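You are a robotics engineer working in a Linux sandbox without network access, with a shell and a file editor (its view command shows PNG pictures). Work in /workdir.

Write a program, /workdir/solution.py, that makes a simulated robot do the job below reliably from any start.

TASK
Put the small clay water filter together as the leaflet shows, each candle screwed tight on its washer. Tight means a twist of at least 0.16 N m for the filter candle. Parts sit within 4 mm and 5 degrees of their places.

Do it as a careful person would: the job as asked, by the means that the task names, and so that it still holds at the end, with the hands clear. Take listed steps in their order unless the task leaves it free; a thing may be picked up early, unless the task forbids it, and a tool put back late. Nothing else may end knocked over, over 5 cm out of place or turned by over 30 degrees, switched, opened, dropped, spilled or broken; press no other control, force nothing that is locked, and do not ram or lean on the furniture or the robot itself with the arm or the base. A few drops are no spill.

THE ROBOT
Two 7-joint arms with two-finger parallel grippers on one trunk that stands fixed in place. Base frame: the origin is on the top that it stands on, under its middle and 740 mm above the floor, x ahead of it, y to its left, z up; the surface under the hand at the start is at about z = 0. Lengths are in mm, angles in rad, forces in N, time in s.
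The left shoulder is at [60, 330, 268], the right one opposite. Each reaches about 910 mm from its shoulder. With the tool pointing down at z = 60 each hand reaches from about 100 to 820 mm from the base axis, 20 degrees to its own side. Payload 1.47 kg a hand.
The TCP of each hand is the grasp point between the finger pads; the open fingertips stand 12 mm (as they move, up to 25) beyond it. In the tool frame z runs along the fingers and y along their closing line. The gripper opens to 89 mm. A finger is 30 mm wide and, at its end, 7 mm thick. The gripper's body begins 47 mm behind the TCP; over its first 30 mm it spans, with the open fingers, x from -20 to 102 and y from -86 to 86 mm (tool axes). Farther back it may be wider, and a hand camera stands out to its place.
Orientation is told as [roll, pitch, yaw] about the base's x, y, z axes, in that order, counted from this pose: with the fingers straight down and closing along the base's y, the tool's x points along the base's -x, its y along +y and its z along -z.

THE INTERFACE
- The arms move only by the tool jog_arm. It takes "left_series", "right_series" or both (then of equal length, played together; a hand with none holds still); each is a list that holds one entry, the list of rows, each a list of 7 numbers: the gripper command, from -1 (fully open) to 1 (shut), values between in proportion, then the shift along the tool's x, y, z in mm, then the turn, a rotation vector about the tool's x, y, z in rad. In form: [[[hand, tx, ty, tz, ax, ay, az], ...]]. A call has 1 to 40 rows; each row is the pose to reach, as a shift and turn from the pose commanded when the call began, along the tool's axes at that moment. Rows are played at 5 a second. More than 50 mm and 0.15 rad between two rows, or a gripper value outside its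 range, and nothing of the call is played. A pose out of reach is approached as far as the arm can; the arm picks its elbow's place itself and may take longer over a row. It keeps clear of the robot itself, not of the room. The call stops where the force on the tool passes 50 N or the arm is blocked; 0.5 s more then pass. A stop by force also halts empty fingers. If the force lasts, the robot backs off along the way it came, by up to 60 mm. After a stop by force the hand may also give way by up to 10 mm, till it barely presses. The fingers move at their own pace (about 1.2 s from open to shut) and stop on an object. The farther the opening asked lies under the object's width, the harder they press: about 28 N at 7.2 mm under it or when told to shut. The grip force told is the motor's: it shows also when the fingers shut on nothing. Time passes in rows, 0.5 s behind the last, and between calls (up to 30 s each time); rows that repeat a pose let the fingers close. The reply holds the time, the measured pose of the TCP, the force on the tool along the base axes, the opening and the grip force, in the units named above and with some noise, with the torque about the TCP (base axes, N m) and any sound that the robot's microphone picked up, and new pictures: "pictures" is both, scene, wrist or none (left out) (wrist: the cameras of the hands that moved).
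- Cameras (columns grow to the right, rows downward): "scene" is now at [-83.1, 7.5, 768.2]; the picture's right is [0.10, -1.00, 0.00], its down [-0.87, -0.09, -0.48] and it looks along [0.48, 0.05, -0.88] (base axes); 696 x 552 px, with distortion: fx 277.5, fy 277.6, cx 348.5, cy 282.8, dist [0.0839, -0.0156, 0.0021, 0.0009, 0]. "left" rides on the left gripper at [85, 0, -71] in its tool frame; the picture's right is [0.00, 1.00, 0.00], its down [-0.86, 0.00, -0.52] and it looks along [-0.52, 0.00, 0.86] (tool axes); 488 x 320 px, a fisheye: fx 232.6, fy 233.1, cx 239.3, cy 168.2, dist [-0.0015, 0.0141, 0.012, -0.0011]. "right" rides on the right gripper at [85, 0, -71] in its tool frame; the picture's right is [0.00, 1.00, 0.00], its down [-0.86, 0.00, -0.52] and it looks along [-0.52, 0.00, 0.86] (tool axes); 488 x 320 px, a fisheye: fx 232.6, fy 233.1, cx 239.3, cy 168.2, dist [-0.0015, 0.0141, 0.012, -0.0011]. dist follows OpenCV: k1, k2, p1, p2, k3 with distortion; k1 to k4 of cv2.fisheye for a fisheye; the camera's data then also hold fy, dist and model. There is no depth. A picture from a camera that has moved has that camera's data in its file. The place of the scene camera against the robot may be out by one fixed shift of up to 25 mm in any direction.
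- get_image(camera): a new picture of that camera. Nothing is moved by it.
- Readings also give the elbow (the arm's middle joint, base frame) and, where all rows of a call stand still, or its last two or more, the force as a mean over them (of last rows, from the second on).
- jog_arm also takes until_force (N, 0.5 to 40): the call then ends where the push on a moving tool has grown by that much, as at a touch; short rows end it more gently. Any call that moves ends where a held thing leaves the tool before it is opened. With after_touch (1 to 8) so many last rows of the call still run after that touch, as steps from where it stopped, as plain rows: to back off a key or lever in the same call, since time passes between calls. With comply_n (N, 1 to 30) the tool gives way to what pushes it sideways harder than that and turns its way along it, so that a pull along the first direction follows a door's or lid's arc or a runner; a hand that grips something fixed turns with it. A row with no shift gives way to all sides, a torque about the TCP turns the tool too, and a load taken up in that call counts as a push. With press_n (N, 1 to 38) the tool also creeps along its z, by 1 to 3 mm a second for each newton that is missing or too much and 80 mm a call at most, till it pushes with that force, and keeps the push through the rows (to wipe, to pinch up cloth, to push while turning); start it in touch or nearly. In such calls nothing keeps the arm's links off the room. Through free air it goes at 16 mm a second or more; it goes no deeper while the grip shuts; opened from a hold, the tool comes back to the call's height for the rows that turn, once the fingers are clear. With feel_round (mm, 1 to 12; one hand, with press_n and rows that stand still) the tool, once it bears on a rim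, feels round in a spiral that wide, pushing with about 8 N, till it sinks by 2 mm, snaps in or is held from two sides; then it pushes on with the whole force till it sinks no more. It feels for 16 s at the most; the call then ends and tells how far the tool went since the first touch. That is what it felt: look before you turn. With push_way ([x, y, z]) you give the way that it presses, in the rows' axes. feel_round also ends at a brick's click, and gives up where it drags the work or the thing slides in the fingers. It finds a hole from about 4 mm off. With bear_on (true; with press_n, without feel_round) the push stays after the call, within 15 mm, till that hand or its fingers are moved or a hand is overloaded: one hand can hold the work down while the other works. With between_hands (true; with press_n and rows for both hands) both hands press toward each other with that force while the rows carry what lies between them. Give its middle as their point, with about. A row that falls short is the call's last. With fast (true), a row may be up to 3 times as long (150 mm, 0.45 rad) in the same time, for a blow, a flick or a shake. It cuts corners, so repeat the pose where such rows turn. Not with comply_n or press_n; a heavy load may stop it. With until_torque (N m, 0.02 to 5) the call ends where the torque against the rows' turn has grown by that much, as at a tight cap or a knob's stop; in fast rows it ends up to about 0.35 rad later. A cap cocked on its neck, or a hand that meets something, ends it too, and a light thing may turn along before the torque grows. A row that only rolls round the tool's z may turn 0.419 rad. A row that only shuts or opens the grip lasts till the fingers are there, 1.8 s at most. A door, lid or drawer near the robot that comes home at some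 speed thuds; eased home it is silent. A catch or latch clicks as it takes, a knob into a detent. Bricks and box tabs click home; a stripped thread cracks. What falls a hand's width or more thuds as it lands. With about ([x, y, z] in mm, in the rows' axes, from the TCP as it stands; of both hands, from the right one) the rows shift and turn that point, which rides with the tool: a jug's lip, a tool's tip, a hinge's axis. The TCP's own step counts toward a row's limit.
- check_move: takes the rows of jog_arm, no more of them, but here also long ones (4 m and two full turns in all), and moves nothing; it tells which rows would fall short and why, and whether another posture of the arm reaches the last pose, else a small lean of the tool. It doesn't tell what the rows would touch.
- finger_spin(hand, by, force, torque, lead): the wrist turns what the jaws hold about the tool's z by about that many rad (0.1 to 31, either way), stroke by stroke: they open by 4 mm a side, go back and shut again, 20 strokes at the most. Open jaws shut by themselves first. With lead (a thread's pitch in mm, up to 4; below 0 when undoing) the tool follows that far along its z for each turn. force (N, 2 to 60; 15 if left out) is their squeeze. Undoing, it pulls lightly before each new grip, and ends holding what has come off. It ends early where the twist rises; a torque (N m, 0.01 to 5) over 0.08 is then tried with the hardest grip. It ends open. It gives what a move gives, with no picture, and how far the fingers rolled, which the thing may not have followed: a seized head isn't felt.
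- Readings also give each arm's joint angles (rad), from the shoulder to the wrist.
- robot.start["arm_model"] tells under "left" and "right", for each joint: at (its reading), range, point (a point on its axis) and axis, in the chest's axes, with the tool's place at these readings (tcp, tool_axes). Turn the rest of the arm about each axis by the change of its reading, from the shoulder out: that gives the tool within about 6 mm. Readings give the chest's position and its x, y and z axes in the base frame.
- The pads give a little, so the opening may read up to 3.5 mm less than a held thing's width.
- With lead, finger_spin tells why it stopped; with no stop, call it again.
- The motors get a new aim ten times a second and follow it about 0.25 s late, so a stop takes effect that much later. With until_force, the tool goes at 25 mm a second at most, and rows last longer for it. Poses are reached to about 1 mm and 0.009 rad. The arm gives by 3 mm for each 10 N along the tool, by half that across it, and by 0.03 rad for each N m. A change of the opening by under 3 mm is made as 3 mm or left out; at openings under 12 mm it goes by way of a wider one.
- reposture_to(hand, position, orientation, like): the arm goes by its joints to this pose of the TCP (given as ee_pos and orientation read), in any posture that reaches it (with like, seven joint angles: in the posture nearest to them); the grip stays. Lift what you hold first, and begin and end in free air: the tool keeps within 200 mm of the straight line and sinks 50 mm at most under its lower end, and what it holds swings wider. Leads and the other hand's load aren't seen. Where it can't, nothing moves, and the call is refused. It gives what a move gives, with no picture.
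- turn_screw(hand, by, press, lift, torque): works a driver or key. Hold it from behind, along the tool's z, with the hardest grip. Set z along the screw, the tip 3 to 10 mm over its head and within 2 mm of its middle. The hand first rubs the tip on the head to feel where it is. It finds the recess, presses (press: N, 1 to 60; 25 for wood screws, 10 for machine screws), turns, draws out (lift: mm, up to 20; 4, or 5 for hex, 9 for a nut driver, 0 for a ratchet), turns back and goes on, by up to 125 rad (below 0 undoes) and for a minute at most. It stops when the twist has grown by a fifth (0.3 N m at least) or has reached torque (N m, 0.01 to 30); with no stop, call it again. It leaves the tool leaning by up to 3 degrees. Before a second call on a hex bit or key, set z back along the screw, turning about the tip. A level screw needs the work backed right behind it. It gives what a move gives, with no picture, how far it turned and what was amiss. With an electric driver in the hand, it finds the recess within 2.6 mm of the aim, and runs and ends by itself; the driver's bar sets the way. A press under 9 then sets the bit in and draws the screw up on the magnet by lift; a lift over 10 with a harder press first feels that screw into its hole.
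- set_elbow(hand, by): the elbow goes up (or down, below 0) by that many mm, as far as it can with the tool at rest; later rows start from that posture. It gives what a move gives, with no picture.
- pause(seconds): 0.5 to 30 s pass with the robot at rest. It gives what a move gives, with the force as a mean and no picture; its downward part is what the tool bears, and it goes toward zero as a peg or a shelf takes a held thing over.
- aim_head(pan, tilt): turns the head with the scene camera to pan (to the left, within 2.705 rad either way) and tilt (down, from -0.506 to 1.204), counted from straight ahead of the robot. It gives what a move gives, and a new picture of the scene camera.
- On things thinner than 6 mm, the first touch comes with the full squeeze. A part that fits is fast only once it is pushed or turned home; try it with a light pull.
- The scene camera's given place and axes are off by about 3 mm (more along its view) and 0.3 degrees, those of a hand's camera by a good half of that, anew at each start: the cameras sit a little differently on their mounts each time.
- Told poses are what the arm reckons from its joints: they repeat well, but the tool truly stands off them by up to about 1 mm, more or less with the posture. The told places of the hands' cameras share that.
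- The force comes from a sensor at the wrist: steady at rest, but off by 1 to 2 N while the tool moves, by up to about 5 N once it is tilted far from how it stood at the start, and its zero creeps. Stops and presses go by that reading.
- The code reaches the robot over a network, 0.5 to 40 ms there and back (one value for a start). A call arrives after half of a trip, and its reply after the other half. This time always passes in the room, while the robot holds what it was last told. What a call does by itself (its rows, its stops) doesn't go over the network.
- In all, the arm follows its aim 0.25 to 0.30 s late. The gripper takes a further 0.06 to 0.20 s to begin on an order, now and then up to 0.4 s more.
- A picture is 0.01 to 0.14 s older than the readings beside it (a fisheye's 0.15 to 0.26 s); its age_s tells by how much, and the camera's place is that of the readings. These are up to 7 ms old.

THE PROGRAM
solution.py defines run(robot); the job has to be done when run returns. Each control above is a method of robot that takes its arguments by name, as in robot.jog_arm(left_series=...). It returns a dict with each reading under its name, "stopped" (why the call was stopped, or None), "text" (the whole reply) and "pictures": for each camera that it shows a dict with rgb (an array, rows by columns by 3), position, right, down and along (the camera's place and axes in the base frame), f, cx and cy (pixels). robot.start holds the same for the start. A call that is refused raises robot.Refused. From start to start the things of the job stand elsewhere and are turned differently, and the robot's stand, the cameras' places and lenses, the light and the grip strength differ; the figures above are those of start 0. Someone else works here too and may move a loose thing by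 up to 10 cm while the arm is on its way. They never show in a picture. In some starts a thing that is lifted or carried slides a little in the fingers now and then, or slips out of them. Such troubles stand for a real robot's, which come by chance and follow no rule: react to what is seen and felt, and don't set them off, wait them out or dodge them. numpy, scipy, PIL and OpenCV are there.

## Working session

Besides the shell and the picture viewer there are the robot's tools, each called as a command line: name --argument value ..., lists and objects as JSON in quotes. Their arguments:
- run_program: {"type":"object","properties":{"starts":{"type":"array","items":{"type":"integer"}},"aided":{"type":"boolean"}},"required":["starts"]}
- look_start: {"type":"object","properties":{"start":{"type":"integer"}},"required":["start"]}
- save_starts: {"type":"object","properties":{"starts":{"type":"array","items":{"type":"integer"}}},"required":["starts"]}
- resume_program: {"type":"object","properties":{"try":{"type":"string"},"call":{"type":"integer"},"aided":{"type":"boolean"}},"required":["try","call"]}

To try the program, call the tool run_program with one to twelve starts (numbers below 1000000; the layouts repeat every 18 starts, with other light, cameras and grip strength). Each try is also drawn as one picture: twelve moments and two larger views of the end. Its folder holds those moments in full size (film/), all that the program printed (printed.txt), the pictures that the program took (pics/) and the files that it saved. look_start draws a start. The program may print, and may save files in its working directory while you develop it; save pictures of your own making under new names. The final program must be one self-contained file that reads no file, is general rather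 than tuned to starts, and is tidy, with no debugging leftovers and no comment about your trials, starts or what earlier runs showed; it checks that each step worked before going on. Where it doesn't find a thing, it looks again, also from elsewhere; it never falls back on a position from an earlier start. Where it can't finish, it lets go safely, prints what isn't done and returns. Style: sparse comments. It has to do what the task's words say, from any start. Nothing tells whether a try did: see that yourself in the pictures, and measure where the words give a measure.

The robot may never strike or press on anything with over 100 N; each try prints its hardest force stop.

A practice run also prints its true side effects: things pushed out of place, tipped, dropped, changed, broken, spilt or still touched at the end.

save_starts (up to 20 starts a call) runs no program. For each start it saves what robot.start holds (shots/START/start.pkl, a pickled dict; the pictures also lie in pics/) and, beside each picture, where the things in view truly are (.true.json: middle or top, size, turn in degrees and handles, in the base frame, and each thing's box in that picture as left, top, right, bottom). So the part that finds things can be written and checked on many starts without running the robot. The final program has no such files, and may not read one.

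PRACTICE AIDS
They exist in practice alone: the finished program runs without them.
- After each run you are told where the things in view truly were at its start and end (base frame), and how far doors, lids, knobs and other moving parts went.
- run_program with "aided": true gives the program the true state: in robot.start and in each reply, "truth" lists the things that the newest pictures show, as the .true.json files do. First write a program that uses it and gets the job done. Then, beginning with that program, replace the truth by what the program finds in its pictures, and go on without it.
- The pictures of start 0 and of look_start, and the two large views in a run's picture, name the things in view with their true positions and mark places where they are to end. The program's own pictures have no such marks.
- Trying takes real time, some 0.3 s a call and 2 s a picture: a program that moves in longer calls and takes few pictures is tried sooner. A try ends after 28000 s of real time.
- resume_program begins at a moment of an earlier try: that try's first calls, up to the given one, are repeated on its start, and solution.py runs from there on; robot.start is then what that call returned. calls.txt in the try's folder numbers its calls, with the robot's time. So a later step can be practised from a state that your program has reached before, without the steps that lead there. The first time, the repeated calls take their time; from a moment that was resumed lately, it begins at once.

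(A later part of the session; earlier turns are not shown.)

```bash
cd /workdir && cat src/e_steps.py
```

```text
# ---------------------------------------------------------------- the leaflet's steps

PITCH, TIGHT, TIGHT_ENOUGH, CANDLE_WEIGHT = 2.0, 0.255, 0.2, 1.2
PLATE_SEAT, WASHER_SQUASHED, RING_THICK = 137.0, 3.5, 5.0


class Job(Cell):

    def attempt(self, step, tries=12):
        for failures in range(1, tries):
            try:
                return step()
            except Failed as failure:
                print(f"{failure}; trying again")
                self.recover(failure, failures)
        return step()

    def recover(self, failure, failures):
        for arm in self.arms:
            with contextlib.suppress(Failed):
                self.check_grip(arm)
            if arm.room(arm.q)[0] < 15:
                with contextlib.suppress(Failed):
                    arm.rise(0)
            if arm.held and (isinstance(failure, (Askew, Blocked)) or failures % 4 == 0):
                with contextlib.suppress(Failed):
                    self.set_aside(arm)
        if isinstance(failure, Lost) and failure.thing in self.loose(failure.thing.kind) and failure.thing.kind != "lower pot":
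            self.things.remove(failure.thing)

    def fetch(self, kind, suits=lambda arm, thing: True):
        """Takes a loose thing of the kind, unless one is in a hand already; returns the arm."""
        for arm in self.arms:
            if arm.held and arm.held.kind == kind:
                return arm
            if arm.held:
                self.set_aside(arm)
        if not self.loose(kind):
            self.hunt([kind])
        return self.pick_any(sorted(self.loose(kind), key=lambda thing: norm(thing.p - self.the("lower pot").p)), suits)

    def pick_any(self, things, suits=lambda arm, thing: True):
        """Takes the first of the things that a hand can get at, with a hand that suits it if it can; returns the arm."""
        choices = [(arm, thing) for thing in things for arm in self.arms if arm.distance(thing) < 880]
        choices.sort(key=lambda pair: (not suits(*pair), pair[0].distance(pair[1]) > pair[0].other.distance(pair[1])))
        for arm, thing in choices:
            with contextlib.suppress(Blocked):
                self.pick(self.use(arm), thing)
                return arm
        raise Failed(f"no hand can get at the {things[0].kind}")

    def inspect(self, arm, thing):
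        """Two slanting views of a thing from different sides."""
        views = [self.picture(arm, thing, 40)]
        return views + [self.picture(arm, thing, 40, views)]

    def secure_candles(self):
        """Candles that lie on the board's very edge may roll off, so they are moved farther in."""
        for _ in range(8):
            for arm in self.arms:
                if arm.held:
                    self.set_aside(arm)
            risky = [c for c in self.loose("candle") if c.tilt > 25 and c.middle[2] > 31 and self.board.inset(c.middle) < 18]
            if risky:
                self.pick_any(sorted(risky, key=lambda candle: self.board.inset(candle.middle)))
            elif self.lacks(["candle"]):
                self.hunt(["candle"])
            else:
                return
        raise Failed("the candles won't stay on the board")

    # ---- plate

    def place_plate(self):
        arm = self.fetch("plate")
        plate, pot = arm.held, self.the("lower pot")
        self.observe(arm, pot)
        seat = Thing("plate", flat(pot.middle) + UP * (BOARD_TOP + PLATE_SEAT))
        self.hover(arm, [seat], 45, spins=bearing(-self.tap) + PLATE_LEAD + fan(3))
        self.check_load(arm)
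        self.align(arm, seat, 14)
        if not self.lower(arm, seat, 3.5):
            arm.shift(UP * 20)
            raise Failed("the plate doesn't go into the pot's mouth")
        self.let_go(arm)
        self.shift(plate, Thing("plate", flat(plate.p) + UP * seat.p[2], turn(UP * bearing(plate.R[:, 0]))))
        if not self.measure(plate, self.inspect(arm, plate), loosely=True):
            raise Failed("the plate isn't on the pot")
        if plate.tilt > 2 or norm(plate.p - seat.p) > 5:
            raise Failed("the plate sits askew")
        self.shift(plate, Thing("plate", flat(plate.p) + UP * seat.p[2], turn(UP * bearing(plate.R[:, 0]))))
        self.mounted.append(plate)

    def sight_stud(self, arm, stud):
        """Measures the plate with this stud in sight; returns the views."""
        plate, views = self.the("plate"), []
        for _ in range(3):
            top = plate.studs[stud] + UP
            views.append(arm.view(top + 6 * heading(fan(4)), 170, 10, views, self.occluders(plate)))
            if self.measure(plate, views[-1:]) and stud in self.studs_seen:
                return views[-1:]
        self.observe(arm, plate)
        raise Failed("can't see the stud")

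    # ---- washers

    def place_washer(self, stud):
        arm = self.fetch("washer")
        washer, plate = arm.held, self.the("plate")
        views = self.sight_stud(arm, stud)
        self.hover(arm, [Thing("washer", plate.studs[stud] - UP * STUD_LENGTH)], 55)
        self.measure(plate, views + [self.check_load(arm)])
        seat = Thing("washer", plate.studs[stud] - UP * STUD_LENGTH)
        if not any(height < 9 for height in self.pecks(arm, seat, STUD_LENGTH, 5)):
            raise Askew("the washer doesn't go onto its stud")
        self.let_go(arm)
        if not self.washer_lies(arm, washer, seat):
            self.tamp(arm, seat)
            if not self.washer_lies(arm, washer, seat):
                raise Failed("the washer doesn't lie round its stud")
        self.mounted.append(washer)

    def washer_lies(self, arm, washer, seat):
        self.shift(washer, seat)
        seen = self.measure(washer, [arm.look(), self.picture(arm, washer)], loosely=True)
        return seen and washer.tilt < 6 and norm(washer.p - seat.p) < 3

    def tamp(self, arm, seat):
        """Pushes a washer that hangs on its stud down, with a fingertip on either side of the stud."""
        opening = 20
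        arm.set_opening(opening)
        p, R = np.tile(seat.at(seat.height + fingertip(opening)), (12, 1)), down(fan(12)[:, None])
        i, q = arm.approach(p, R, np.zeros(12), UP * 45, opening)
        arm.travel(q)
        arm.line(p[i], R[i], step=2, until_force=3)
        arm.rise(45)

    def pecks(self, arm, seat, length, clear):
        """Lowers the load onto a stud of that length again and again, a little aside each time; yields where it bears."""
        close, highest = [np.zeros(3), *1.3 * heading(fan(6))], 0.0
        for asides in (close, close + [*2.4 * heading(fan(12) + 0.25)]):
            self.align(arm, seat, length + clear)
            p, R = arm.aim
            for aside in asides:
                if aside.any():
                    arm.play([(flat(arm.aim[0]) + UP * p[2], R)] + [(p + aside, R)] * 2)
                self.lower(arm, seat, 0, forces=[1.5])
                highest = max(highest, arm.carried.p[2] - seat.p[2])
                yield arm.carried.p[2] - seat.p[2]
                if asides is close and highest > length + 0.3:
                    break
            # The camera is unsure of how far off the load is; the height at which it bore on the stud settles that.
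            ray = arm.carried.p - arm.pose[0] - arm.pose[1] @ arm.eye
            arm.load.p += arm.pose[1].T @ ray * np.clip(length - 1 - highest, -8, 4) / ray[2]
            arm.line(flat(arm.aim[0]) + UP * (p[2] + 3))
        arm.shift(UP * 25)

    # ---- candles

    def reaching(self, stud):
        over = np.tile(self.the("plate").studs[stud] + UP * 190, (4, 1))
        return [arm for arm in self.arms if len(arm.chain.postures(over, down(fan(4)[:, None]))[0])] or self.arms

    def fetch_candle(self, stud):
        """Gets a candle, held by its white end, into a hand that reaches over the stud; returns that arm."""
        able = self.reaching(stud)
        for _ in range(4):
            arm = self.fetch("candle", lambda a, candle: (a.other if candle.tilt > 25 else a) in able and a.distance(candle) < 620)
            slant, height = degrees_between(arm.load.axis, -UP), (UP * 11 - arm.load.p) @ arm.load.axis
            if slant < 12 and arm in able:
                return arm
            if passable(height, slant) and arm.other in able:
                return self.hand_over(arm)
            self.set_aside(arm)
        raise Failed("can't get a candle into the right grip")

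    def mount_candle(self, stud):
        arm, plate = self.regain_candle(stud) or self.start_candle(stud), self.the("plate")
        candle, tight = arm.held, self.screw(arm)
        if not tight and not self.threaded(arm):
            raise Askew("the candle doesn't catch its thread")
        self.anchor, self.screwer = arm.carried.p, arm
        self.let_go(arm, 50)
        if not tight:
            raise Failed("the candle doesn't tighten")
        self.shift(candle, Thing("candle", plate.studs[stud] - UP * (STUD_LENGTH - WASHER_SQUASHED)))
        self.mounted.append(candle)

    def start_candle(self, stud):
        """Sets a candle onto the stud; returns the arm that holds it."""
        arm, plate = self.fetch_candle(stud), self.the("plate")
        views = self.sight_stud(arm, stud)
        self.hover(arm, [Thing("candle", plate.studs[stud] - UP * STUD_ENTRY)], 105,
                   q_cost=lambda q: np.abs(arm.roll_room(1, q) - 5))
        self.measure(plate, views + [self.check_load(arm)])
        if degrees_between(arm.load.axis, -UP) > 5:
            raise Askew("the candle has slid in the fingers")
        arm.burden = arm.weight()
        for height in self.pecks(arm, Thing("candle", plate.studs[stud] - UP * STUD_ENTRY), STUD_ENTRY, 9):
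            if height < 3.5 or self.threaded(arm):
                return arm
        raise Askew("the candle doesn't go onto its stud")

    def regain_candle(self, stud):
        """Takes hold of a candle that was left on the stud, if there is one; returns that arm."""
        plate = self.the("plate")
        for candle in self.loose("candle"):
            if norm(flat(candle.p - plate.studs[stud])) < 25 and all(candle is not arm.held for arm in self.arms):
                arm = self.use(min(self.reaching(stud), key=lambda a: a.distance(candle)))
                self.observe(arm, candle)
                if candle.tilt < 6 and norm(flat(candle.p - plate.studs[stud])) < 25:
                    arm.burden = arm.weight() + CANDLE_WEIGHT
                    self.take_hold(arm, candle)
                    arm.hold(candle)
                    return arm
        return None

    def take_hold(self, arm, candle):
        """Grips a candle that stands on its stud."""
        release = GRIPS["candle"].release
        arm.set_opening(release)
        p, R, cost = axial_grasps(candle, self.board)
        i, q = arm.approach(p, R, cost, UP * 55, release, lambda q: np.abs(arm.roll_room(1, q) - 4))
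        arm.travel(q)
        self.grasp(arm, candle, p[i], R[i])

    @staticmethod
    def threaded(arm):
        """Whether the candle has caught its thread: a light pull then takes up the plate's weight too."""
        arm.shift(UP * 4, step=2)
        caught = arm.weight() > arm.burden + 1.0
        if caught:
            arm.shift(-UP * 4, step=2)
        return caught

    def screw(self, arm):
        """Turns the held candle in, stroke by stroke; tells whether the wrist then feels it tight."""
        turned, slack = 0.0, arm.twisting()
        while turned < 40:
            if arm.roll_room(1) < 0.7:
                self.regrip(arm)
            before, slow = arm.pose[1], turned > 16
            stroke = min(arm.roll_room(1), 2.3 if slow else max(16.1 - turned, 0.5))
            free = arm.twist(stroke, arm.carried.p, PITCH, 0.06 if slow else 0.145, until_torque=0.08)
            turned += stroke if free else wrap(bearing(before[:, 0]) - bearing(arm.pose[1][:, 0]) - stroke / 2) + stroke / 2
            self.check_grip(arm)
            if not free:
                break
        return self.tighten(arm, slack)

    def tighten(self, arm, slack):
        """Small turns under a light push, which keeps the pot from turning along."""
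        if arm.roll_room(1) < 0.35:
            self.regrip(arm)
        peak = 0.0
        for step in range(14):
            arm.aim = arm.aim[0] - UP * (0.3 if step else 1.3), arm.aim[1]
            arm.twist(0.04, arm.carried.p, PITCH, 0.04)
            peak = max(peak, arm.twisting() - slack)
            if peak > (TIGHT if step < 8 else TIGHT_ENOUGH):
                return True
        return False

    def regrip(self, arm):
        candle = arm.carried
        arm.set_opening(GRIPS["candle"].release)
        arm.line(flat(candle.p) + UP * arm.aim[0][2], down(bearing(-arm.aim[1][:, 0])), settle=0)
        arm.twist(-arm.roll_room(-1), arm.aim[0], 0, 0.4)
        arm.trim(np.zeros(3), candle.p)
        arm.set_opening(0)
        arm.hold(arm.held, Thing("candle", flat(arm.pose[0]) + UP * candle.p[2]))

    def centre_plate(self):
        """Tightening shifts and turns the plate; the last candle serves as a handle to bring it back."""
        arm, plate, pot, handle = self.use(self.screwer), self.the("plate"), self.the("lower pot"), self.mounted[-1]
        for tries_left in (2, 1, 0):
            views = self.inspect(arm, plate)
            if not (self.measure(plate, views) and self.measure(pot, views)):
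                self.observe(arm, plate)
                raise Failed("can't make out how the plate sits")
            lag = bearing(self.anchor - plate.p) - bearing(handle.p - plate.p)
            self.shift(plate, Thing("plate", plate.p, turn(UP * lag) @ plate.R))
            # It is turned clockwise only, the way that keeps the candle tight.
            excess = max(0.0, (bearing(plate.R[:, 0]) - bearing(-self.tap) + 0.06) % (2 * np.pi / 3) - 0.06)
            if norm(flat(pot.p - plate.p)) < 1 and excess < 0.05 or not tries_left:
                return
            goal = Thing("plate", flat(pot.p) + UP * plate.p[2], turn(-UP * excess) @ plate.R)
            self.take_hold(arm, handle)
            (p, R), poses = arm.aim, []
            for k in np.linspace(0, 1, 4 + int(excess / 0.04))[1:]:
                spin = turn(-UP * excess * k)
                poses.append((plate.p + (goal.p - plate.p) * k + spin @ (p - plate.p), spin @ R))
            arm.play(poses + poses[-1:])
            self.shift(plate, goal)
            self.anchor = arm.pose[0]
            arm.set_opening(GRIPS["candle"].release)
            arm.rise(50)

    # ---- sealing ring

    def place_ring(self):
        arm = self.fetch("ring")
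        ring, plate = arm.held, self.the("plate")
        views = self.observe(arm, plate)
        for drop in range(22, 50, 3):
            with contextlib.suppress(Blocked):
                self.hover(arm, [Thing("ring", plate.at(PLATE_FLOOR + drop))], 115 - drop, spins=fan(72))
                break
        else:
            raise Blocked("no room for the ring")
        self.check_load(arm)
        self.align(arm, Thing("ring", plate.at(PLATE_FLOOR)), drop + 8)
        self.measure(plate, views + [self.check_load(arm)])
        # The fingers don't fit between the candles and the rim, so the ring is let go with their tips just over the rim.
        tips = arm.pose[0][2] - fingertip(arm.width) - plate.at(plate.height)[2]
        height = arm.carried.p[2] - plate.at(PLATE_FLOOR)[2] - tips + drop - 19.5
        self.align(arm, Thing("ring", plate.at(PLATE_FLOOR)), height, 0.35)
        self.let_go(arm)
        for _ in range(4):
            self.find_ring(arm, ring)
            if ring.tilt < 2.5 and norm(ring.p - plate.at(PLATE_FLOOR)) < 3.5:
                self.mounted.append(ring)
                return
            self.nudge_ring(arm, ring)
        raise Failed("the ring doesn't lie on the plate's floor")

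    def find_ring(self, arm, ring):
        plate = self.the("plate")
        self.shift(ring, Thing("ring", plate.at(PLATE_FLOOR)))
        views = [self.picture(arm, ring, 25)]
        views.append(self.picture(arm, ring, 25, views))
        trials = [Thing("ring", plate.at(PLATE_FLOOR + 9), turn(0.115 * way)) for way in heading(fan(6))]
        trials = [ring.copy()] + trials + [Thing("ring", plate.at(plate.height))]
        best = 0.0, None
        for trial in trials:
            best = max(best, (fit(trial, views, near(trial, 10, 6, 4), self.occluders(ring)), trial), key=lambda pair: pair[0])
            if best[0] > 0.85:
                break
        if best[0] < 0.4:
            raise Failed("the ring isn't in the plate")
        self.shift(ring, best[1])

    def nudge_ring(self, arm, ring):
        """Pushes the side of the ring that hangs on the rim inward, with the edge of the shut fingers."""
        plate = self.the("plate")
        out = unit(flat(-ring.axis if ring.tilt > 2.5 else ring.p - plate.p))
        start = plate.at(plate.height + 1.5 + fingertip(0)) + out * (plate.radius + 15 + 6)
        arm.set_opening(0)
        arm.travel(arm.approach(start[None], down(bearing(-out))[None], np.zeros(1), UP * 60, 0)[1])
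        if arm.line(start, down(bearing(-out)), step=5, until_force=4):
            arm.shift(-out * (plate.radius + 6 - ring.radius + 0.5), step=1, until_force=3)
        arm.shift(out * 5)
        arm.rise(50)

    # ---- upper pot and lid

    def stack(self, kind, base, height, rise, entry):
        """Sets a thing of the kind on the base, whose rim stands entry over the seat."""
        arm = self.fetch(kind)
        thing = arm.held
        self.observe(arm, base)
        seat = Thing(kind, base.at(height))
        self.hover(arm, [seat], rise)
        self.check_load(arm)
        if rise > entry + 40:
            self.align(arm, seat, rise - 5)
            self.align(arm, seat, entry + 8)
            self.check_load(arm)
        self.align(arm, seat, entry + 4)
        if not self.lower(arm, seat, 3.5, forces=(4, 4), beyond=5):
            arm.shift(UP * 25)
            raise Failed(f"the {kind} doesn't go home")
        self.let_go(arm)
        self.shift(thing, seat)
        if not self.measure(thing, self.inspect(arm, thing), loosely=True):
            raise Failed(f"the {kind} isn't in its place")
        if thing.tilt > 3 or norm(thing.p - seat.p) > 4:
            raise Failed(f"the {kind} sits askew")
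        self.shift(thing, Thing(kind, flat(thing.p) + UP * seat.p[2]))
        self.mounted.append(thing)

    def place_upper_pot(self):
        plate = self.the("plate")
        self.stack("upper pot", plate, PLATE_FLOOR + RING_THICK, 112, plate.height - PLATE_FLOOR - RING_THICK)

    def place_lid(self):
        pot = self.the("upper pot")
        self.stack("lid", pot, pot.height - LID_SPIGOT, 45, LID_SPIGOT)

    def withdraw(self):
        for arm in self.arms:
            with contextlib.suppress(Failed):
                if arm.held:
                    self.set_aside(arm)
            with contextlib.suppress(Failed):
                arm.park()


def run(robot):
    job = Job(robot)
    steps = [("finding the parts", job.survey), ("securing the candles", job.secure_candles), ("the plate", job.place_plate)]
    steps += [(f"washer {stud + 1}", functools.partial(job.place_washer, stud)) for stud in range(3)]
    steps += [(f"candle {stud + 1}", functools.partial(job.mount_candle, stud)) for stud in range(3)]
    steps += [("centring the plate", job.centre_plate), ("the sealing ring", job.place_ring),
              ("the upper pot", job.place_upper_pot), ("the lid", job.place_lid)]
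    for done, (_, step) in enumerate(steps):
        try:
            job.attempt(step)
        except Failed as failure:
            print(f"Stopped: {failure}. Not done: {', '.join(name for name, _ in steps[done:])}.")
            break
    else:
        print("The filter is put together.")
    job.withdraw()
```

```bash
cd /workdir && cat src/d_cell.py
```

```text
# ---------------------------------------------------------------- finding, taking and putting down

COUNTS = {"lower pot": 1, "upper pot": 1, "lid": 1, "plate": 1, "ring": 1, "washer": 3, "candle": 3}
RACK_TOP = 19.0

Grip = collections.namedtuple("Grip", "radius height lean opening squeeze width release")
GRIPS = {
    "plate": Grip(82.0, 39.5, 0.0, 28, 0, 4.5, 24),
    "washer": Grip(0.0, 22.0, 0.0, 48, 31, 33.5, 46),
    "candle": Grip(0.0, 80.0, 0.0, 57, 0, 44, 56),
    "ring": Grip(73.8, 23.5, 0.0, 32, 4, 11.5, 22),
    "upper pot": Grip(78.6, 110.0, 0.16, 40, 0, 9.5, 26),
    "lid": Grip(0.0, 52.0, 0.0, 56, 0, 31.5, 50),
}


def axial_grasps(thing, board):
    """Grasps along a thing's axis, round its middle or across its wall: TCP positions, tool axes and costs."""
    grip, frame = GRIPS[thing.kind], swing(UP, thing.axis) if thing.tilt > 3 else np.eye(3)
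    sways = (0, 0.18, -0.18, 0.35, -0.35) if thing.kind == "washer" else (0,)
    around, flip, sway = np.transpose(list(itertools.product(fan(24), (-1, 1) if grip.radius else (1,), sways)))
    out, lift = heading(around + bearing(board.axes[0])), grip.height - thing.height / 2
    square = frame @ turn(np.cross(out, UP) * grip.lean) @ turn((bearing(out) + flip * np.pi / 2)[:, None] * UP) @ FINGERS_DOWN
    R = square @ turn(sway[:, None] * [0, 1, 0])
    p = thing.middle + (out * grip.radius + UP * lift) @ frame.T + lift * (square - R)[:, :, 2] + 20 * sway[:, None] * R[:, :, 0]
    # The washers' slat and the ring's sticks run along the board.
    beside_rack = {"washer": np.cos(around), "ring": np.sin(2 * around)}.get(thing.kind, 0 * around)
    return p, R, 12 * np.abs(beside_rack) + 3 * np.abs(sway)


def candle_grasps(candle):
    """Grasps across a candle; the cheap ones are near its blue end and leave the white end to the other hand."""
    tilt, yaw, flip, height = np.transpose(list(itertools.product(np.radians(np.arange(0.1, 50, 6.2)), fan(24), (1, -1), (30, 45, 62))))
    z = heading(yaw + bearing(candle.axis)) * np.sin(tilt)[:, None] - UP * np.cos(tilt)[:, None]
    y = unit(np.cross(z, candle.axis)) * flip[:, None]
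    x, slant = np.cross(y, z), degrees_between(z, -candle.axis)
    height = np.clip(height, np.interp(slant, [0, 35, 70], [69, 55, 25]), np.interp(slant, [110, 145, 180], [66, 35, 22]))
    # The fingertips go this far past the candle's axis without touching what it lies on.
    past = np.minimum(12.4, (20 - 35.5 * np.abs(y[:, 2]) - 15 * np.abs(x[:, 2])) / -z[:, 2])
    p = candle.p + height[:, None] * candle.axis + (past - fingertip(44))[:, None] * z
    cost = np.degrees(tilt) / 15 + 6 * np.abs(y[:, 2]) + 0.5 * (x @ candle.axis < 0)
    cost += np.where(passable(height, slant), np.maximum(0, 85 - slant) / 10, 7)
    keep = past > 4
    return p[keep], np.stack([x, y, z], -1)[keep], cost[keep]


def passable(height, slant):
    """Whether a candle gripped at that height, that many degrees off its axis, leaves room for the other hand."""
    return (height < 37) & (slant > 68)


def resting(kind, spot):
    """The ways that such a thing can rest with its middle over the spot."""
    upright = Thing(kind, spot)
    if kind != "candle":
        return [upright]
    lying = [Thing(kind, spot + UP * upright.radius - way * upright.height / 2, swing(UP, way)) for way in heading(fan(12))]
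    return [upright, Thing(kind, spot + UP * upright.height, FINGERS_DOWN)] + lying


def pinch(thing, pose):
    """The middle of where the pads bear on a held thing."""
    grip = GRIPS[thing.kind]
    return pose[0] + pose[1][:, 2] * (fingertip(grip.width) + grip.height - thing.height) / 2


def in_jaws(expected, pose):
    """A prior for a held thing: it may sag and pivot between the pads, but hardly moves otherwise."""
    spot, closing = pinch(expected, pose), pose[1][:, 1]
    local, axis = expected.R.T @ (spot - expected.p), expected.axis.copy()
    ways = np.array([unit(np.cross(closing, UP)), closing, UP])
    play, tilt = ([0.6, 1, 2], 0.09) if expected.kind == "washer" else ([1.2, 1, 4], 0.03)

    def prior(thing):
        return np.r_[ways @ (thing.p + thing.R @ local - spot) / play, (thing.axis - axis) / tilt]
    return prior


class Cell:
    """The robot, what it knows of the things before it, and how it takes and puts down any of them."""

    def __init__(self, robot):
        self.robot, self.reply = robot, robot.start
        self.board = self.leaflet = self.tap = self.anchor = self.screwer = None
        self.things, self.mounted, self.studs_seen, self.snags, self.vacant = [], [], [], [], []
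        self.arms = [Arm(self, hand) for hand in HANDS]

    def the(self, kind):
        return next(t for t in self.things if t.kind == kind)

    def loose(self, kind):
        return [t for t in self.things if t.kind == kind and t not in self.mounted]

    def standing(self):
        """Everything that isn't in a hand."""
        found = [t for t in self.things if all(t is not arm.held for arm in self.arms)]
        if self.tap is not None:
            pot = self.the("lower pot")
            found.append(Balls([pot.p + self.tap * r + UP * h for r, h in ((100, 45), (122, 45), (122, 66), (140, 70))], 20))
        return found + [self.leaflet] * bool(self.leaflet)

    def obstacles(self):
        return self.standing() + [self.board] * bool(self.board)

    def occluders(self, thing):
        return [o for o in self.standing() if o is not thing] + [a.carried for a in self.arms if a.held not in (None, thing)]

    def use(self, arm):
        arm.other.park()
        return arm

    # ---- looking

    def area(self, centre=None, radius=800):
        def cells(step):
            spots = grid(self.board.centre if centre is None else centre, radius, step)
            return spots[self.board.inset(spots) > -260]
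        return cells

    def levels(self, kind):
        return [RACK_TOP - 2] if kind in ("washer", "ring") else [0.0, BOARD_TOP] if kind == "candle" else [BOARD_TOP]

    def sweep(self, stations, distance=430):
        """Pictures of these places on and round the board, each by the nearer arm."""
        views = []
        for arm in self.arms[::-1]:
            for spot in stations:
                if norm(arm.chain.shoulder - spot) < 60 + min(norm(a.chain.shoulder - spot) for a in self.arms):
                    with contextlib.suppress(Blocked):
                        views.append(self.use(arm).view(spot + 60 * heading(fan(4)), distance))
        return views

    def find_missing(self, views, kinds, area=None):
        for kind in kinds:
            missing = COUNTS[kind] - sum(t.kind == kind for t in self.things)
            if missing:
                known = self.standing() + [arm.chain.pedestal for arm in self.arms]
                self.things += detect(kind, missing, views, area or self.area(), self.levels(kind), known, self.vacant)

    def lacks(self, kinds):
        return [kind for kind in kinds if sum(t.kind == kind for t in self.things) < COUNTS[kind]]

    def hunt(self, kinds):
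        """Looks all over the board and round it till nothing of these kinds is missing."""
        for across, distance in ((0, 430), (-170, 340), (170, 340), (-280, 400), (280, 400)):
            if self.lacks(kinds):
                stations = [self.board.point(along, across) for along in range(-440, 600, 200)]
                self.find_missing(self.sweep(stations, distance), kinds)
        if self.lacks(kinds):
            raise Failed(f"can't find the {self.lacks(kinds)[0]}")

    def survey(self):
        for arm in self.arms:
            arm.park()
        views = [View(self.robot.get_image(camera="scene")["pictures"]["scene"])]
        for pan in (0.5, -0.5, None):
            self.board = find_board(views)
            if self.board or pan is None:
                break
            views.append(View(self.robot.aim_head(pan=pan, tilt=1.0)["pictures"]["scene"]))
        if not self.board:
            raise Failed("can't find the board")
        self.leaflet = find_leaflet(views, self.board)
        views = self.sweep([self.board.point(along, 0) for along in (-330, -110, 110, 330, 520)])
        self.board = find_board(views) or self.board
        self.leaflet = find_leaflet(views, self.board) or self.leaflet
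        large = ["lower pot", "upper pot", "lid", "plate"]
        self.find_missing(views, large)
        self.hunt(large)
        self.tap = find_tap(self.the("lower pot"), views)
        for arm in self.arms[::-1]:
            thing = max(self.the("plate"), self.the("lid"), key=lambda t: t.p[1] * arm.chain.shoulder[1])
            self.observe(self.use(arm), thing)
            self.calibrate(arm, thing, self.board.level(thing.p))
        for thing in self.things:
            self.measure(thing, [v for v in views if norm(v.camera()[0] - thing.middle) < 560], loosely=True)
        self.find_missing(views, COUNTS)
        for thing in self.things:
            self.settle(thing)

    def settle(self, thing):
        """Takes a thing that seems to rest nearly flat on the table, the board or its rack to do so exactly."""
        levels = np.array([self.board.level(thing.middle)] + [RACK_TOP] * (thing.kind in ("washer", "ring")))
        lying = abs(thing.axis[2]) < 0.7
        axis = unit(flat(thing.axis)) if lying else UP * np.sign(thing.axis[2])
        errors = thing.middle[2] - levels - (thing.radius if lying else thing.height / 2)
        error = errors[np.abs(errors).argmin()]
        if abs(error) < 4 and degrees_between(axis, thing.axis) < (2.5 if lying else 5):
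            thing.p, thing.R = thing.middle - UP * error - axis * thing.height / 2, swing(thing.axis, axis) @ thing.R

    def calibrate(self, arm, thing, level):
        """Finds how the hand's camera truly sits, from pictures all round a thing that lies flat at that level."""
        facing, before = bearing(thing.p - arm.chain.shoulder) + np.pi, arm.mount
        views = [arm.view(thing.skin(), distance, slant, (), self.occluders(thing), facing + way + np.array([-0.25, 0, 0.25]))
                 for way, distance, slant in ((2.3, 200, 25), (0.8, 300, 15), (-0.8, 200, 25), (-2.3, 300, 15))]
        trial = Thing(thing.kind, flat(thing.p) + UP * level, turn(UP * bearing(thing.R[:, 0])))
        prior = near(trial, 30, 0.5, 0.3)
        if self.match(trial, thing, views, prior, calibrate=True) < 0.75:
            arm.mount = before
            raise Failed(f"can't check the {arm.hand} camera on the {thing.kind}")
        self.shift(thing, trial)

    def match(self, trial, thing, views, prior, calibrate=False):
        """Fits a copy of the thing to the views."""
        occluders = self.occluders(thing)
        if thing.kind != "plate":
            return fit(trial, views, prior, occluders, (16, 9, 5, 3, 2), calibrate=calibrate)
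        free = [i for i, stud in enumerate(thing.studs) if all(t.gap(stud) > 0 for t in self.mounted if t.kind == "candle")]
        quality, self.studs_seen = fit_plate(trial, views, prior, occluders, free, calibrate)
        return quality

    def measure(self, thing, views, loosely=False):
        """Updates the thing from the views; tells whether they show it about where it was."""
        trial = thing.copy()
        prior = near(thing, 30, 6, 5 if thing.kind == "candle" else 3) if loosely else near(thing, 30, 0.7, 0.4)
        if not views or self.match(trial, thing, views, prior) < 0.6 or likeness(trial, views, self.occluders(thing)) < 0.4:
            return False
        if thing in self.mounted:
            trial = Thing(thing.kind, flat(trial.middle) + UP * thing.p[2], turn(UP * bearing(trial.R[:, 0])))
        self.shift(thing, trial)
        return True

    def confirm(self, thing, views):
        return self.measure(thing, views) or self.measure(thing, views, loosely=True)

    def shift(self, thing, to):
        """Takes note of a thing's new pose; what is mounted on the plate goes with it."""
        for rider in self.mounted if thing.kind == "plate" else ():
            if rider.radius < 30:
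                moved = rider.seen_from((thing.p, thing.R)).carried_to((to.p, to.R))
                rider.p, rider.R = moved.p, moved.R
        thing.p, thing.R = to.p.copy(), to.R.copy()

    def picture(self, arm, thing, slant=0.0, unlike=()):
        return arm.view(thing.skin(), 165 + 1.1 * thing.radius, slant, unlike, self.occluders(thing))

    def observe(self, arm, thing):
        """Looks at the thing, and for it if it isn't where it was; returns the views that show it."""
        views = [self.picture(arm, thing)]
        if self.confirm(thing, views):
            return views
        views = [arm.view(thing.middle + 90 * heading(fan(6)), 340)]
        views.append(arm.view(thing.middle + 90 * heading(fan(6)), 340, 20, views))
        levels = {*self.levels(thing.kind), self.board.level(thing.p), 0.0}
        if self.mounted:
            levels.add(self.the("plate").at(PLATE_FLOOR)[2])
        for found in detect(thing.kind, 1, views, self.area(thing.middle, 220), levels, self.occluders(thing)):
            self.shift(thing, found)
            views = [self.picture(arm, thing)]
            if self.measure(thing, views, loosely=True):
                self.settle(thing)
                return views
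        self.vacant.append(thing.middle)
        raise Lost(thing)

    def check_load(self, arm, needed=True):
        """Measures how the thing lies in the hand; returns the view."""
        view, thing = arm.look(), arm.held
        self.check_grip(arm)
        pivot, R = pinch(thing, arm.pose), arm.pose[1]
        taken = arm.taken.carried_to(arm.pose).seen_from((pivot, R))
        slides = [(0, 0, 0), (0, 8, 0), (0, 0, 0.25), (0, 0, -0.25), (8, 0, 0), (-8, 0, 0), (0, 15, 0), (0, 0, 0.55), (0, 0, -0.55)]
        best, good = (0.0, None), 0.48 if thing.kind == "candle" else 0.6
        for x, z, pitch in slides:
            trial = taken.carried_to((pivot + R @ [x, 0, z], R @ turn([0, pitch, 0])))
            quality = fit(trial, [view], in_jaws(trial, arm.pose), self.occluders(thing), (14, 8, 5, 3, 2))
            if quality > best[0] + 0.15:
                best = quality, trial
            if best[0] > good:
                break
        if best[0] > 0.75 * good:
            arm.load = best[1].seen_from(arm.pose)
        elif needed:
            raise Askew(f"can't make out the {thing.kind} in the hand")
        return view

    def check_grip(self, arm):
        if arm.held and not arm.grips(GRIPS[arm.held.kind].width):
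            thing, below = arm.held, flat(arm.carried.middle)
            self.shift(thing, Thing(thing.kind, below + UP * self.board.level(below)))
            arm.hold(None)
            raise Failed(f"the {thing.kind} slipped out of the hand")

    # ---- handling

    def plan_grasp(self, arm, thing):
        """The best free grasp, and the posture to approach it from."""
        across = thing.kind == "candle" and thing.tilt > 25
        if thing.tilt > 40 and not across:
            raise Failed(f"the {thing.kind} has fallen over")
        p, R, cost = candle_grasps(thing) if across else axial_grasps(thing, self.board)
        i, q = arm.approach(p, R, cost, -75 * R[:, :, 2], GRIPS[thing.kind].opening)
        return p[i], R[i], q

    def pick(self, arm, thing):
        grip = GRIPS[thing.kind]
        self.plan_grasp(arm, thing)
        arm.set_opening(grip.opening)
        views = self.observe(arm, thing)
        for _ in range(3):
            p, R, q = self.plan_grasp(arm, thing)
            arm.travel(q)
            planned = thing.copy()
            views.append(arm.look())
            if not self.confirm(thing, views):
                views = self.observe(arm, thing)
            elif norm(thing.middle - planned.middle) < 5 and degrees_between(thing.axis, planned.axis) < 5:
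                break
        else:
            raise Failed(f"the {thing.kind} won't stay put")
        self.settle(thing)
        correction = swing(planned.axis, thing.axis)
        p, R = thing.middle + correction @ (p - planned.middle), correction @ R
        arm.line(p - 45 * R[:, 2], R, settle=0)
        self.grasp(arm, thing, p, R)
        arm.hold(thing)
        arm.ease_out()
        arm.rise()
        self.check_grip(arm)

    def grasp(self, arm, thing, p, R):
        """Goes the last way to the thing and shuts on it."""
        grip = GRIPS[thing.kind]
        if not arm.line(p, R, step=5, until_force=4):
            short = norm(arm.pose[0] - p)
            arm.shift(-R[:, 2] * (1.5 if short < 5 else 50))
            if short >= 5:
                raise Failed(f"the hand met something on its way to the {thing.kind}")
        arm.set_opening(grip.squeeze)
        if not arm.grips(grip.width) or arm.width > grip.width + 3.5:
            arm.set_opening(grip.opening)
            arm.shift(-50 * R[:, 2])
            raise Failed(f"the grasp missed the {thing.kind}")

    def hand_over(self, giver):
        """Passes a candle to the other hand, which takes it by its white end; returns that arm."""
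        taker, candle, wide = self.use(giver).other, giver.held, 66
        axis = unit(UP + unit(taker.chain.shoulder - giver.chain.shoulder))
        spots = [Thing("candle", (x, y, 270), swing(UP, axis)) for x in (360, 440) for y in (-40, 40)]
        p, R, _ = self.holding(giver, spots, fan(24))
        giver.go(p, R, degrees_between(R[:, :, 2], -UP) / 10)
        self.check_load(giver, needed=False)
        taker.set_opening(wide)
        p, R, cost = axial_grasps(giver.carried, self.board)
        i, q = taker.approach(p, R, cost + 2 * (1 - np.abs(R[:, :, 1] @ giver.pose[1][:, 1])), -60 * R[:, :, 2], wide)
        taker.travel(q)
        self.grasp(taker, candle, p[i], R[i])
        taker.hold(candle, giver.carried)
        giver.hold(None)
        giver.set_opening(wide)
        giver.shift(-60 * giver.aim[1][:, 2], step=15)
        self.check_grip(taker)
        return self.use(taker)

    @staticmethod
    def holding(arm, seats, spins):
        """The tool poses that put the load in each of the seats, turned about its axis by each of the spins."""
        index = np.repeat(np.arange(len(seats)), len(spins))
        R = np.vstack([seat.R @ turn(spins[:, None] * UP) @ arm.load.R.T for seat in seats])
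        return np.array([seat.p for seat in seats])[index] - R @ arm.load.p, R, index

    def hover(self, arm, seats, rise, spins=fan(24), cost=0.0, q_cost=None):
        """Carries the load to that high over the best of the seats, ready to go down; returns that seat."""
        p, R, index = self.holding(arm, seats, spins)
        lean = degrees_between(R[:, :, 2], -UP)
        keep = np.flatnonzero(lean < lean.min() + 25)
        cost = np.broadcast_to(cost, len(seats))[index] + lean / 15
        lift = UP * (3 + arm.protrusion(R[keep])[:, None])
        i, q = arm.approach(p[keep] + lift, R[keep], cost[keep], UP * rise - lift, GRIPS[arm.load.kind].release, q_cost)
        arm.travel(q)
        return seats[index[keep[i]]]

    def align(self, arm, seat, height, tolerance=0.6):
        """Holds the load that high over the seat, with their axes alike."""
        R = swing(arm.carried.axis, seat.axis) @ arm.pose[1]
        if not arm.line(seat.p + UP * height - R @ arm.load.p, R, step=5, until_force=5):
            arm.shift(UP * 10)
            raise Failed(f"the {seat.kind} met something on its way down")
        arm.trim(arm.load.p, seat.p, tolerance)

    def lower(self, arm, seat, enough, forces=(3, 3), beyond=3.0):
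        """Lowers the load till it bears; tells whether it is then less than enough over the seat."""
        for force in forces:
            arm.shift(UP * (seat.p[2] - beyond - arm.carried.p[2]), step=1 if force < 3 else 2, until_force=force)
            self.check_grip(arm)
            if arm.carried.p[2] - seat.p[2] < enough:
                return True
        return False

    def let_go(self, arm, back=45):
        thing = arm.held
        self.shift(thing, arm.carried)
        arm.hold(None)
        arm.set_opening(GRIPS[thing.kind].release)
        arm.shift(-back * arm.aim[1][:, 2], step=15)
        if arm.room(arm.q)[0] < 15:
            arm.rise(0)

    def set_aside(self, arm):
        """Puts the load down on a free part of the board."""
        thing = arm.held
        reach = max(thing.radius, thing.height / 2)
        spots = grid(self.board.centre, 460, 15) + UP * BOARD_TOP
        gap, far = self.elbow_room(spots) - reach, [norm(flat(spots - a.chain.shoulder), axis=1) for a in self.arms]
        cost = np.maximum(0, 50 - gap) / 10 + np.maximum(0, np.abs(np.subtract(far, 430)) - 120).sum(0) / 40
        cost += np.maximum(0, 70 - self.board.inset(spots)) / 20
        best = peaks(spots, np.where((gap > 8) & (self.board.inset(spots) > reach), 100 - cost, 0), 40, 12)
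        if not best:
            raise Blocked(f"no room to put the {thing.kind} down")
        seats, costs = zip(*[(seat, cost[i]) for i in best for seat in resting(thing.kind, spots[i])])
        seat = self.hover(arm, seats, 60, cost=costs)
        self.snags.append(seat.middle * [1, 1, 0] + UP * BOARD_TOP)
        self.check_load(arm, needed=False)
        tips = arm.protrusion(arm.aim[1])
        self.align(arm, seat, 10 + tips, 3)
        if not self.lower(arm, seat, 6 + tips, beyond=12):
            arm.shift(UP * 20)
            raise Failed(f"the {thing.kind} came down on something")
        self.snags.pop()
        self.let_go(arm, 60)
        self.settle(thing)

    def elbow_room(self, spots):
        """How far places on the board are from other things, and from the room that a hand needs at a washer."""
        gaps = [o.gap(spots + UP * h) for o in self.standing() for h in (10, 50, 90)]
        gaps += [norm(flat(spots - t.p), axis=-1) - (50 if t.kind == "washer" else t.radius)
                 for t in self.standing() if isinstance(t, Thing)]
        return np.min(gaps + [norm(spots - snag, axis=-1) for snag in self.snags], 0)
```

```bash
cd /workdir && cat src/c_motion.py
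```

```text
# ---------------------------------------------------------------- motion

SAFE_HEIGHT = 185.0


class Arm:
    """One arm: where it is, what it holds, and collision-checked ways of moving it."""

    def __init__(self, cell, hand):
        self.cell, self.robot, self.hand = cell, cell.robot, hand
        self.chain = Chain(cell.robot.start, hand)
        self.aim = self.pose
        self.opening = FULL_OPEN
        self.held = self.load = self.taken = None
        self.burden = 0.0
        self.mount = np.zeros(6)
        (eye, axes), (p, R) = camera_pose(cell.robot.start["pictures"][hand]), self.pose
        self.eye, self.eye_axes, self.sight = R.T @ (eye - p), R.T @ axes, R.T @ axes[:, 2]

    def reading(self, name):
        return np.array(self.cell.reply[f"{self.hand}_{name}"], float)

    @property
    def pose(self):
        return self.reading("ee_pos"), Rotation.from_euler("xyz", self.reading("orientation")).as_matrix() @ FINGERS_DOWN

    @property
    def q(self):
        return self.reading("joint angles")

    @property
    def width(self):
        return float(self.reading("gripper_width"))

    @property
    def carried(self):
        return self.load.carried_to(self.pose)

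    def hold(self, thing, where=None):
        """Takes note of what is in the hand, and where it was as the fingers shut."""
        self.held, self.load = thing, thing and (where or thing).seen_from(self.pose)
        self.taken = thing and self.load.copy()

    def grips(self, width):
        return self.width > width - 3.5 and self.reading("grasp_force") > 1.2

    def distance(self, thing):
        return norm(flat(thing.middle - self.chain.shoulder))

    def spheres(self):
        centres, radii = hand_spheres(self.width)
        skin = self.load.skin() if self.load else np.zeros((0, 3))
        return np.vstack([centres, skin]), np.r_[radii, np.zeros(len(skin))]

    def protrusion(self, R):
        """How far the fingertips stand below the load with the tool turned like that."""
        centres, radii = finger_spheres(self.width)
        return np.maximum(0, (R[..., 2, :] @ self.load.skin().T).min(-1) - (R[..., 2, :] @ centres.T - radii).min(-1))

    @property
    def other(self):
        return next(arm for arm in self.cell.arms if arm is not self)

    def obstacles(self):
        other = self.other
        links, radii = other.chain.link_spheres(other.q)
        rival = [Balls(links[0], radii + 25), Balls(*placed(hand_spheres(other.width), *other.pose)), other.chain.pedestal]
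        return self.cell.obstacles() + rival + [HEAD_POST] + ([other.carried] if other.held else [])

    def room(self, q):
        """The least gap between the whole arm and its surroundings, for each posture."""
        obstacles = self.obstacles()
        hand = placed(self.spheres(), *self.chain.forward(q)[:2])
        return np.minimum(clearance(hand, obstacles + [self.chain.pedestal]),
                          clearance(self.chain.link_spheres(q), obstacles))

    def follow(self, q, poses):
        """The postures that straight moves through the poses lead to, or None if they are out of reach."""
        start = tuple(x[0] for x in self.chain.forward(q)[:2])
        postures = [q]
        for a, b in zip([start] + poses, poses):
            for p, R in between(a, b, 25, 0.15):
                q, reached = self.chain.solve(p, R, q, steps=8)
                if not (reached & self.chain.allowed(q, 0.05)).all():
                    return None
                postures.append(q[0])
        return np.array(postures)

    def play(self, poses, opening=None, **options):
        """Plays the poses as rows; tells whether they ran to their end."""
        if opening is not None:
            self.opening = opening
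        grip = float(np.clip(1 - 2 * self.opening / FULL_OPEN, -1, 1))
        for first in range(0, len(poses), 40):
            p0, R0 = self.aim
            part = poses[first:first + 40]
            rows = [[grip, *(R0.T @ (p - p0)).tolist(), *rotvec(R0.T @ R).tolist()] for p, R in part]
            self.cell.reply = self.robot.jog_arm(**{f"{self.hand}_series": [rows]}, **options)
            if self.cell.reply["stopped"] or norm(self.pose[0] - part[-1][0]) > 6:
                self.aim = self.pose
                return False
            self.aim = part[-1]
        return True

    def line(self, p, R=None, step=30.0, settle=1, **options):
        goal = np.array(p, float), self.aim[1] if R is None else R
        return self.play(between(self.aim, goal, step, min(0.14, step / 150)) + [goal] * settle, **options)

    def shift(self, delta, **options):
        return self.line(self.aim[0] + delta, **options)

    def set_opening(self, opening):
        self.play([self.aim], opening)

    def trim(self, point, goal, tolerance=0.6):
        """Corrects by what a point of the tool falls short of its goal; a small detour frees the joints."""
        for _ in range(3):
            p, R = self.pose
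            error = flat(goal - p - R @ point)
            if norm(error) < tolerance:
                break
            p, R = self.aim
            self.play([(p + error + [2, 0, 0], R), (p + error + [0, 2, 0], R)] + [(p + error, R)] * 2)

    def roll_room(self, sense, q=None):
        """How far the wrist can still roll, clockwise as seen from behind the tool for a positive sense."""
        q = self.q if q is None else q
        return 2.7 - sense * np.sign(self.chain.axis[6] @ self.chain.tool[:, 2]) * q[..., 6]

    def twist(self, angle, pivot, pitch, step, **options):
        """Turns the tool clockwise round the vertical through the pivot, sinking as a thread of that pitch does."""
        p, R = self.aim
        pivot = pivot + p - self.pose[0] if pitch else p
        poses = [(pivot + turn(-UP * a) @ (p - pivot) - UP * a * pitch / (2 * np.pi), turn(-UP * a) @ R)
                 for a in np.linspace(0, angle, 1 + int(np.ceil(abs(angle) / step)))[1:]]
        return self.play(poses, **options)

    def weight(self):
        self.cell.reply = self.robot.pause(seconds=1.0)
        return -self.reading("contact_force")[2]

    def twisting(self):
        """The torque that resists a clockwise turn."""
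        self.cell.reply = self.robot.pause(seconds=0.5)
        return self.reading("moment")[2]

    def ease_out(self):
        """Draws the load aside where something overhangs it."""
        (p, R), things = self.aim, self.cell.standing()
        asides = np.vstack([np.zeros(3)] + [reach * heading(fan(12)) for reach in (10, 20, 35)]) + UP * 3
        ways = [asides / 2 + UP * 1.5] + [asides + UP * height for height in (0, 15, 30, 50, 75)]
        gaps = np.min([clearance(placed(self.spheres(), p + way, R), things) for way in ways], 0)
        best = (np.minimum(gaps, 3) - norm(asides, axis=1) / 12).argmax()
        if best and self.follow(self.q, [(p + asides[best], R)]) is not None:
            self.play([(p + UP * 3, R)] + between((p + UP * 3, R), (p + asides[best], R), 5), until_force=5)

    def rise(self, least=30):
        """Straight up, till the hand and its load are clear."""
        p, R = self.aim
        q, best = self.q, (-np.inf, 0)
        for height in range(10, 220, 10):
            path = self.follow(q, [(p + UP * height, R)])
            if path is None:
                break
            q = path[-1]
            best = max(best, (min(self.room(q)[0], 20) + min(0, height - least) * 10 - height / 100, height))
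            if height >= least and best[0] > 15:
                break
        if not self.shift(UP * best[1], step=20):
            self.cell.check_grip(self)
            raise Failed(f"the {self.hand} hand was stopped going up")

    def route(self, goal, margin):
        """Postures on a free way to the goal, by way of raised ones where needed; None if there is no way."""
        start = self.q
        stops = [start + (goal - start) * k for k in (0, 0.5, 1)]
        nodes = [start, goal]
        for q in stops:
            nodes += [q + [0, -lean, 0, 0, 0, lean * level, 0] for lean in (0.25, 0.55) for level in (0, 1)]
            nodes += [np.array([q[0], -0.3, 0, 1.75, 0, 1.55, q[6]]), np.array([q[0], -0.45, 0, 1.75, *q[4:]])]
            p, R = self.chain.forward(q)[:2]
            lifted, reached = self.chain.solve(p + np.outer([70, 150, 240, 320], UP), R, [q] * 4, fixed_swivel=True)
            nodes += list(lifted[reached])
        nodes = np.array(nodes)
        room = self.room(nodes)
        fit_to_use = (room > margin) & self.chain.allowed(nodes)
        if self.load and self.load.radius > 30:
            fit_to_use &= self.chain.forward(nodes)[1][:, 2, 2] < -0.97
        usable = {0, 1, *np.flatnonzero(fit_to_use).tolist()}
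        height = self.chain.forward(nodes)[0][:, 2]
        toll = 0.3 + np.maximum(0, height - height[:2].max()) / 150 * bool(self.load)
        queue, done = [(0.0, 0.0, [0])], set()
        while queue:
            _, cost, way = heapq.heappop(queue)
            last = way[-1]
            if last in done:
                continue
            if len(way) > 1:
                before = way[-2]
                k = np.linspace(0, 1, 6 + int(np.abs(nodes[last] - nodes[before])[:4].max() * 30))
                need = np.minimum(margin, np.minimum(room[before] + 60 * k, room[last] + 60 * (1 - k)) - 2)
                if (self.room(nodes[before] + k[:, None] * (nodes[last] - nodes[before])) < need).any():
                    continue
            if last == 1:
                return list(nodes[way[1:]])
            done.add(last)
            for i in usable - done:
                total = cost + norm(nodes[i] - nodes[last]) + toll[i]
                heapq.heappush(queue, (total + norm(nodes[i] - goal), total, way + [i]))
        return None

    def travel(self, goal):
        stops = self.route(goal, 20) or self.route(goal, 12) or self.route(goal, 6)
        if not stops:
            raise Blocked(f"the {self.hand} arm finds no free way")
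        for stop in stops:
            start = self.q
            pieces = int(np.ceil((np.abs(stop - start) / [1.1, 1.1, 1.1, 1.1, 1.6, 1.4, 4]).max() + 1e-6))
            for k in range(1, pieces + 1):
                self.reposture(start + (stop - start) * k / pieces)

    def reposture(self, q, halvings=2):
        """Goes straight to the posture; a way that the robot refuses is tried in halves."""
        p, R = (x[0] for x in self.chain.forward(q)[:2])
        try:
            self.cell.reply = self.robot.reposture_to(
                hand=self.hand, position=p.tolist(), like=q.tolist(),
                orientation=Rotation.from_matrix(R @ FINGERS_DOWN).as_euler("xyz").tolist())
        except self.robot.Refused as refusal:
            if not halvings:
                raise Failed(f"the {self.hand} arm can't go there: {refusal}") from None
            self.reposture((self.q + q) / 2, halvings - 1)
            return self.reposture(q, halvings - 1)
        self.aim = p, R
        if self.cell.reply["stopped"] or norm(self.pose[0] - p) > 6:
            self.aim = self.pose
            self.cell.check_grip(self)
            raise Failed(f"the {self.hand} arm was stopped on its way")

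    def choices(self, p, R, cost, margin, q_cost=None):
        """Free postures for the poses, as (index of the pose, joint angles), the cheap and near ones first."""
        for swivels in ((0.0,), (-0.5, 0.5), (-1.0, 1.0)) if len(p) else ():
            index, q = self.chain.postures(p, R, swivels)
            if len(q):
                room = self.room(q)
                total = cost[index] + 0.3 * norm(q - self.q, axis=1) + np.maximum(0, 30 - room) / 15
                total += q_cost(q) if q_cost else 0
                yield from [(index[i], q[i]) for i in np.argsort(total) if room[i] > margin][:25]

    def go(self, p, R, cost, margin=15.0):
        """Goes to the best of the poses."""
        for _, q in self.choices(p, R, cost, margin):
            return self.travel(q)
        raise Blocked(f"the {self.hand} arm has no free posture there")

    def approach(self, p, R, cost, back, opening, q_cost=None):
        """The best of the poses that can be reached straight from back of it: its index and the posture back of it."""
        obstacles, hand = self.obstacles(), hand_spheres(opening)
        back = np.broadcast_to(back, p.shape)
        nearby = [o for o in obstacles if o.gap(p).min() < 300]
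        gap = np.min([clearance(placed(hand, p + back * k + UP * 4, R), nearby) for k in (0, 0.2, 0.45, 0.7)], 0)
        in_reach = norm(p + back - 247 * R[:, :, 2] - self.chain.shoulder, axis=1) < 715
        cost = np.where(in_reach & (gap > 1.5), cost + np.maximum(0, 10 - gap) / 4, np.inf)
        keep = np.argsort(cost)[:min(400, np.isfinite(cost).sum())]
        for i, q in self.choices((p + back)[keep], R[keep], cost[keep], 4, q_cost):
            i = keep[i]
            path = self.follow(q, [(p[i], R[i]), (p[i] + UP * 40, R[i])])
            if path is not None and clearance(self.chain.link_spheres(path), obstacles).min() > 4:
                return i, q
        raise Blocked(f"the {self.hand} hand has no free way in")

    def park(self):
        side = np.sign(self.chain.shoulder[1])
        ways = side * np.array([0.4, 0.2, 0.0])
        p = flat(self.chain.shoulder) + 240 * heading(ways) + UP * 440
        if norm(self.pose[0] - p, axis=1).min() > 30:
            self.go(p, np.array([down(way + np.pi) for way in ways]), np.arange(3.0))

    def look(self):
        self.cell.reply = self.robot.pause(seconds=0.5)
        return View(self.robot.get_image(camera=self.hand)["pictures"][self.hand], self)

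    def view(self, points, distance, slant=0.0, unlike=(), occluders=(), yaws=fan(12)):
        """A picture of the points from about that far, that many degrees from above, and from another side than unlike."""
        target = points.mean(0)
        tilts = (0,) if self.load and self.load.radius > 30 else (0, 0.27, 0.54) if slant < 30 else (-0.3, 0, 0.27)
        sides = (0, -0.55, 0.55) if self.load and self.load.radius > 30 else (0,)
        yaw, tilt, pitch, side, far = np.transpose(list(itertools.product(
            yaws, tilts, (-0.1, 0.08, 0.26, 0.42), sides, (0.85, 1, 1.3, 1.7))))
        R = turn(yaw[:, None] * UP) @ FINGERS_DOWN @ turn(tilt[:, None] * [0, 1, 0])
        ways = np.einsum("nij,njk,k->ni", R, turn(np.column_stack([side, pitch, 0 * side])), self.sight)
        eyes = target - ways * distance * far[:, None]
        p = eyes - R @ self.eye
        cost = np.abs(degrees_between(ways, -UP) - slant) / 15 + 3 * np.abs(pitch - 0.15) + np.abs(side) + 4 * np.abs(np.log(far))
        for view in unlike:
            cost += np.maximum(0, 25 + 0.7 * slant - degrees_between(ways, target - view.camera()[0])) / 6
        cost += np.maximum(0, SAFE_HEIGHT - p[:, 2]) / 5
        keep = np.argsort(cost)[:400]
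        p, R, eyes, points = p[keep], R[keep], eyes[keep], points[::len(points) // 16 | 1]
        local = (points - p[:, None]) @ R
        seen = in_sight(self.eye, local, [Balls(*finger_spheres(self.width))] + [self.load] * bool(self.load))
        seen &= in_sight(eyes[:, None], points + 0 * local, [o for o in occluders if o.gap(target) < 200])
        ray = unit(local - self.eye)
        seen &= (np.abs(ray @ np.cross([0, 1, 0], self.sight)) < 0.6) & (ray @ self.sight > 0.6)
        self.go(p, R, cost[keep] + 10 * (1 - seen.mean(1)), 20)
        return self.look()
```

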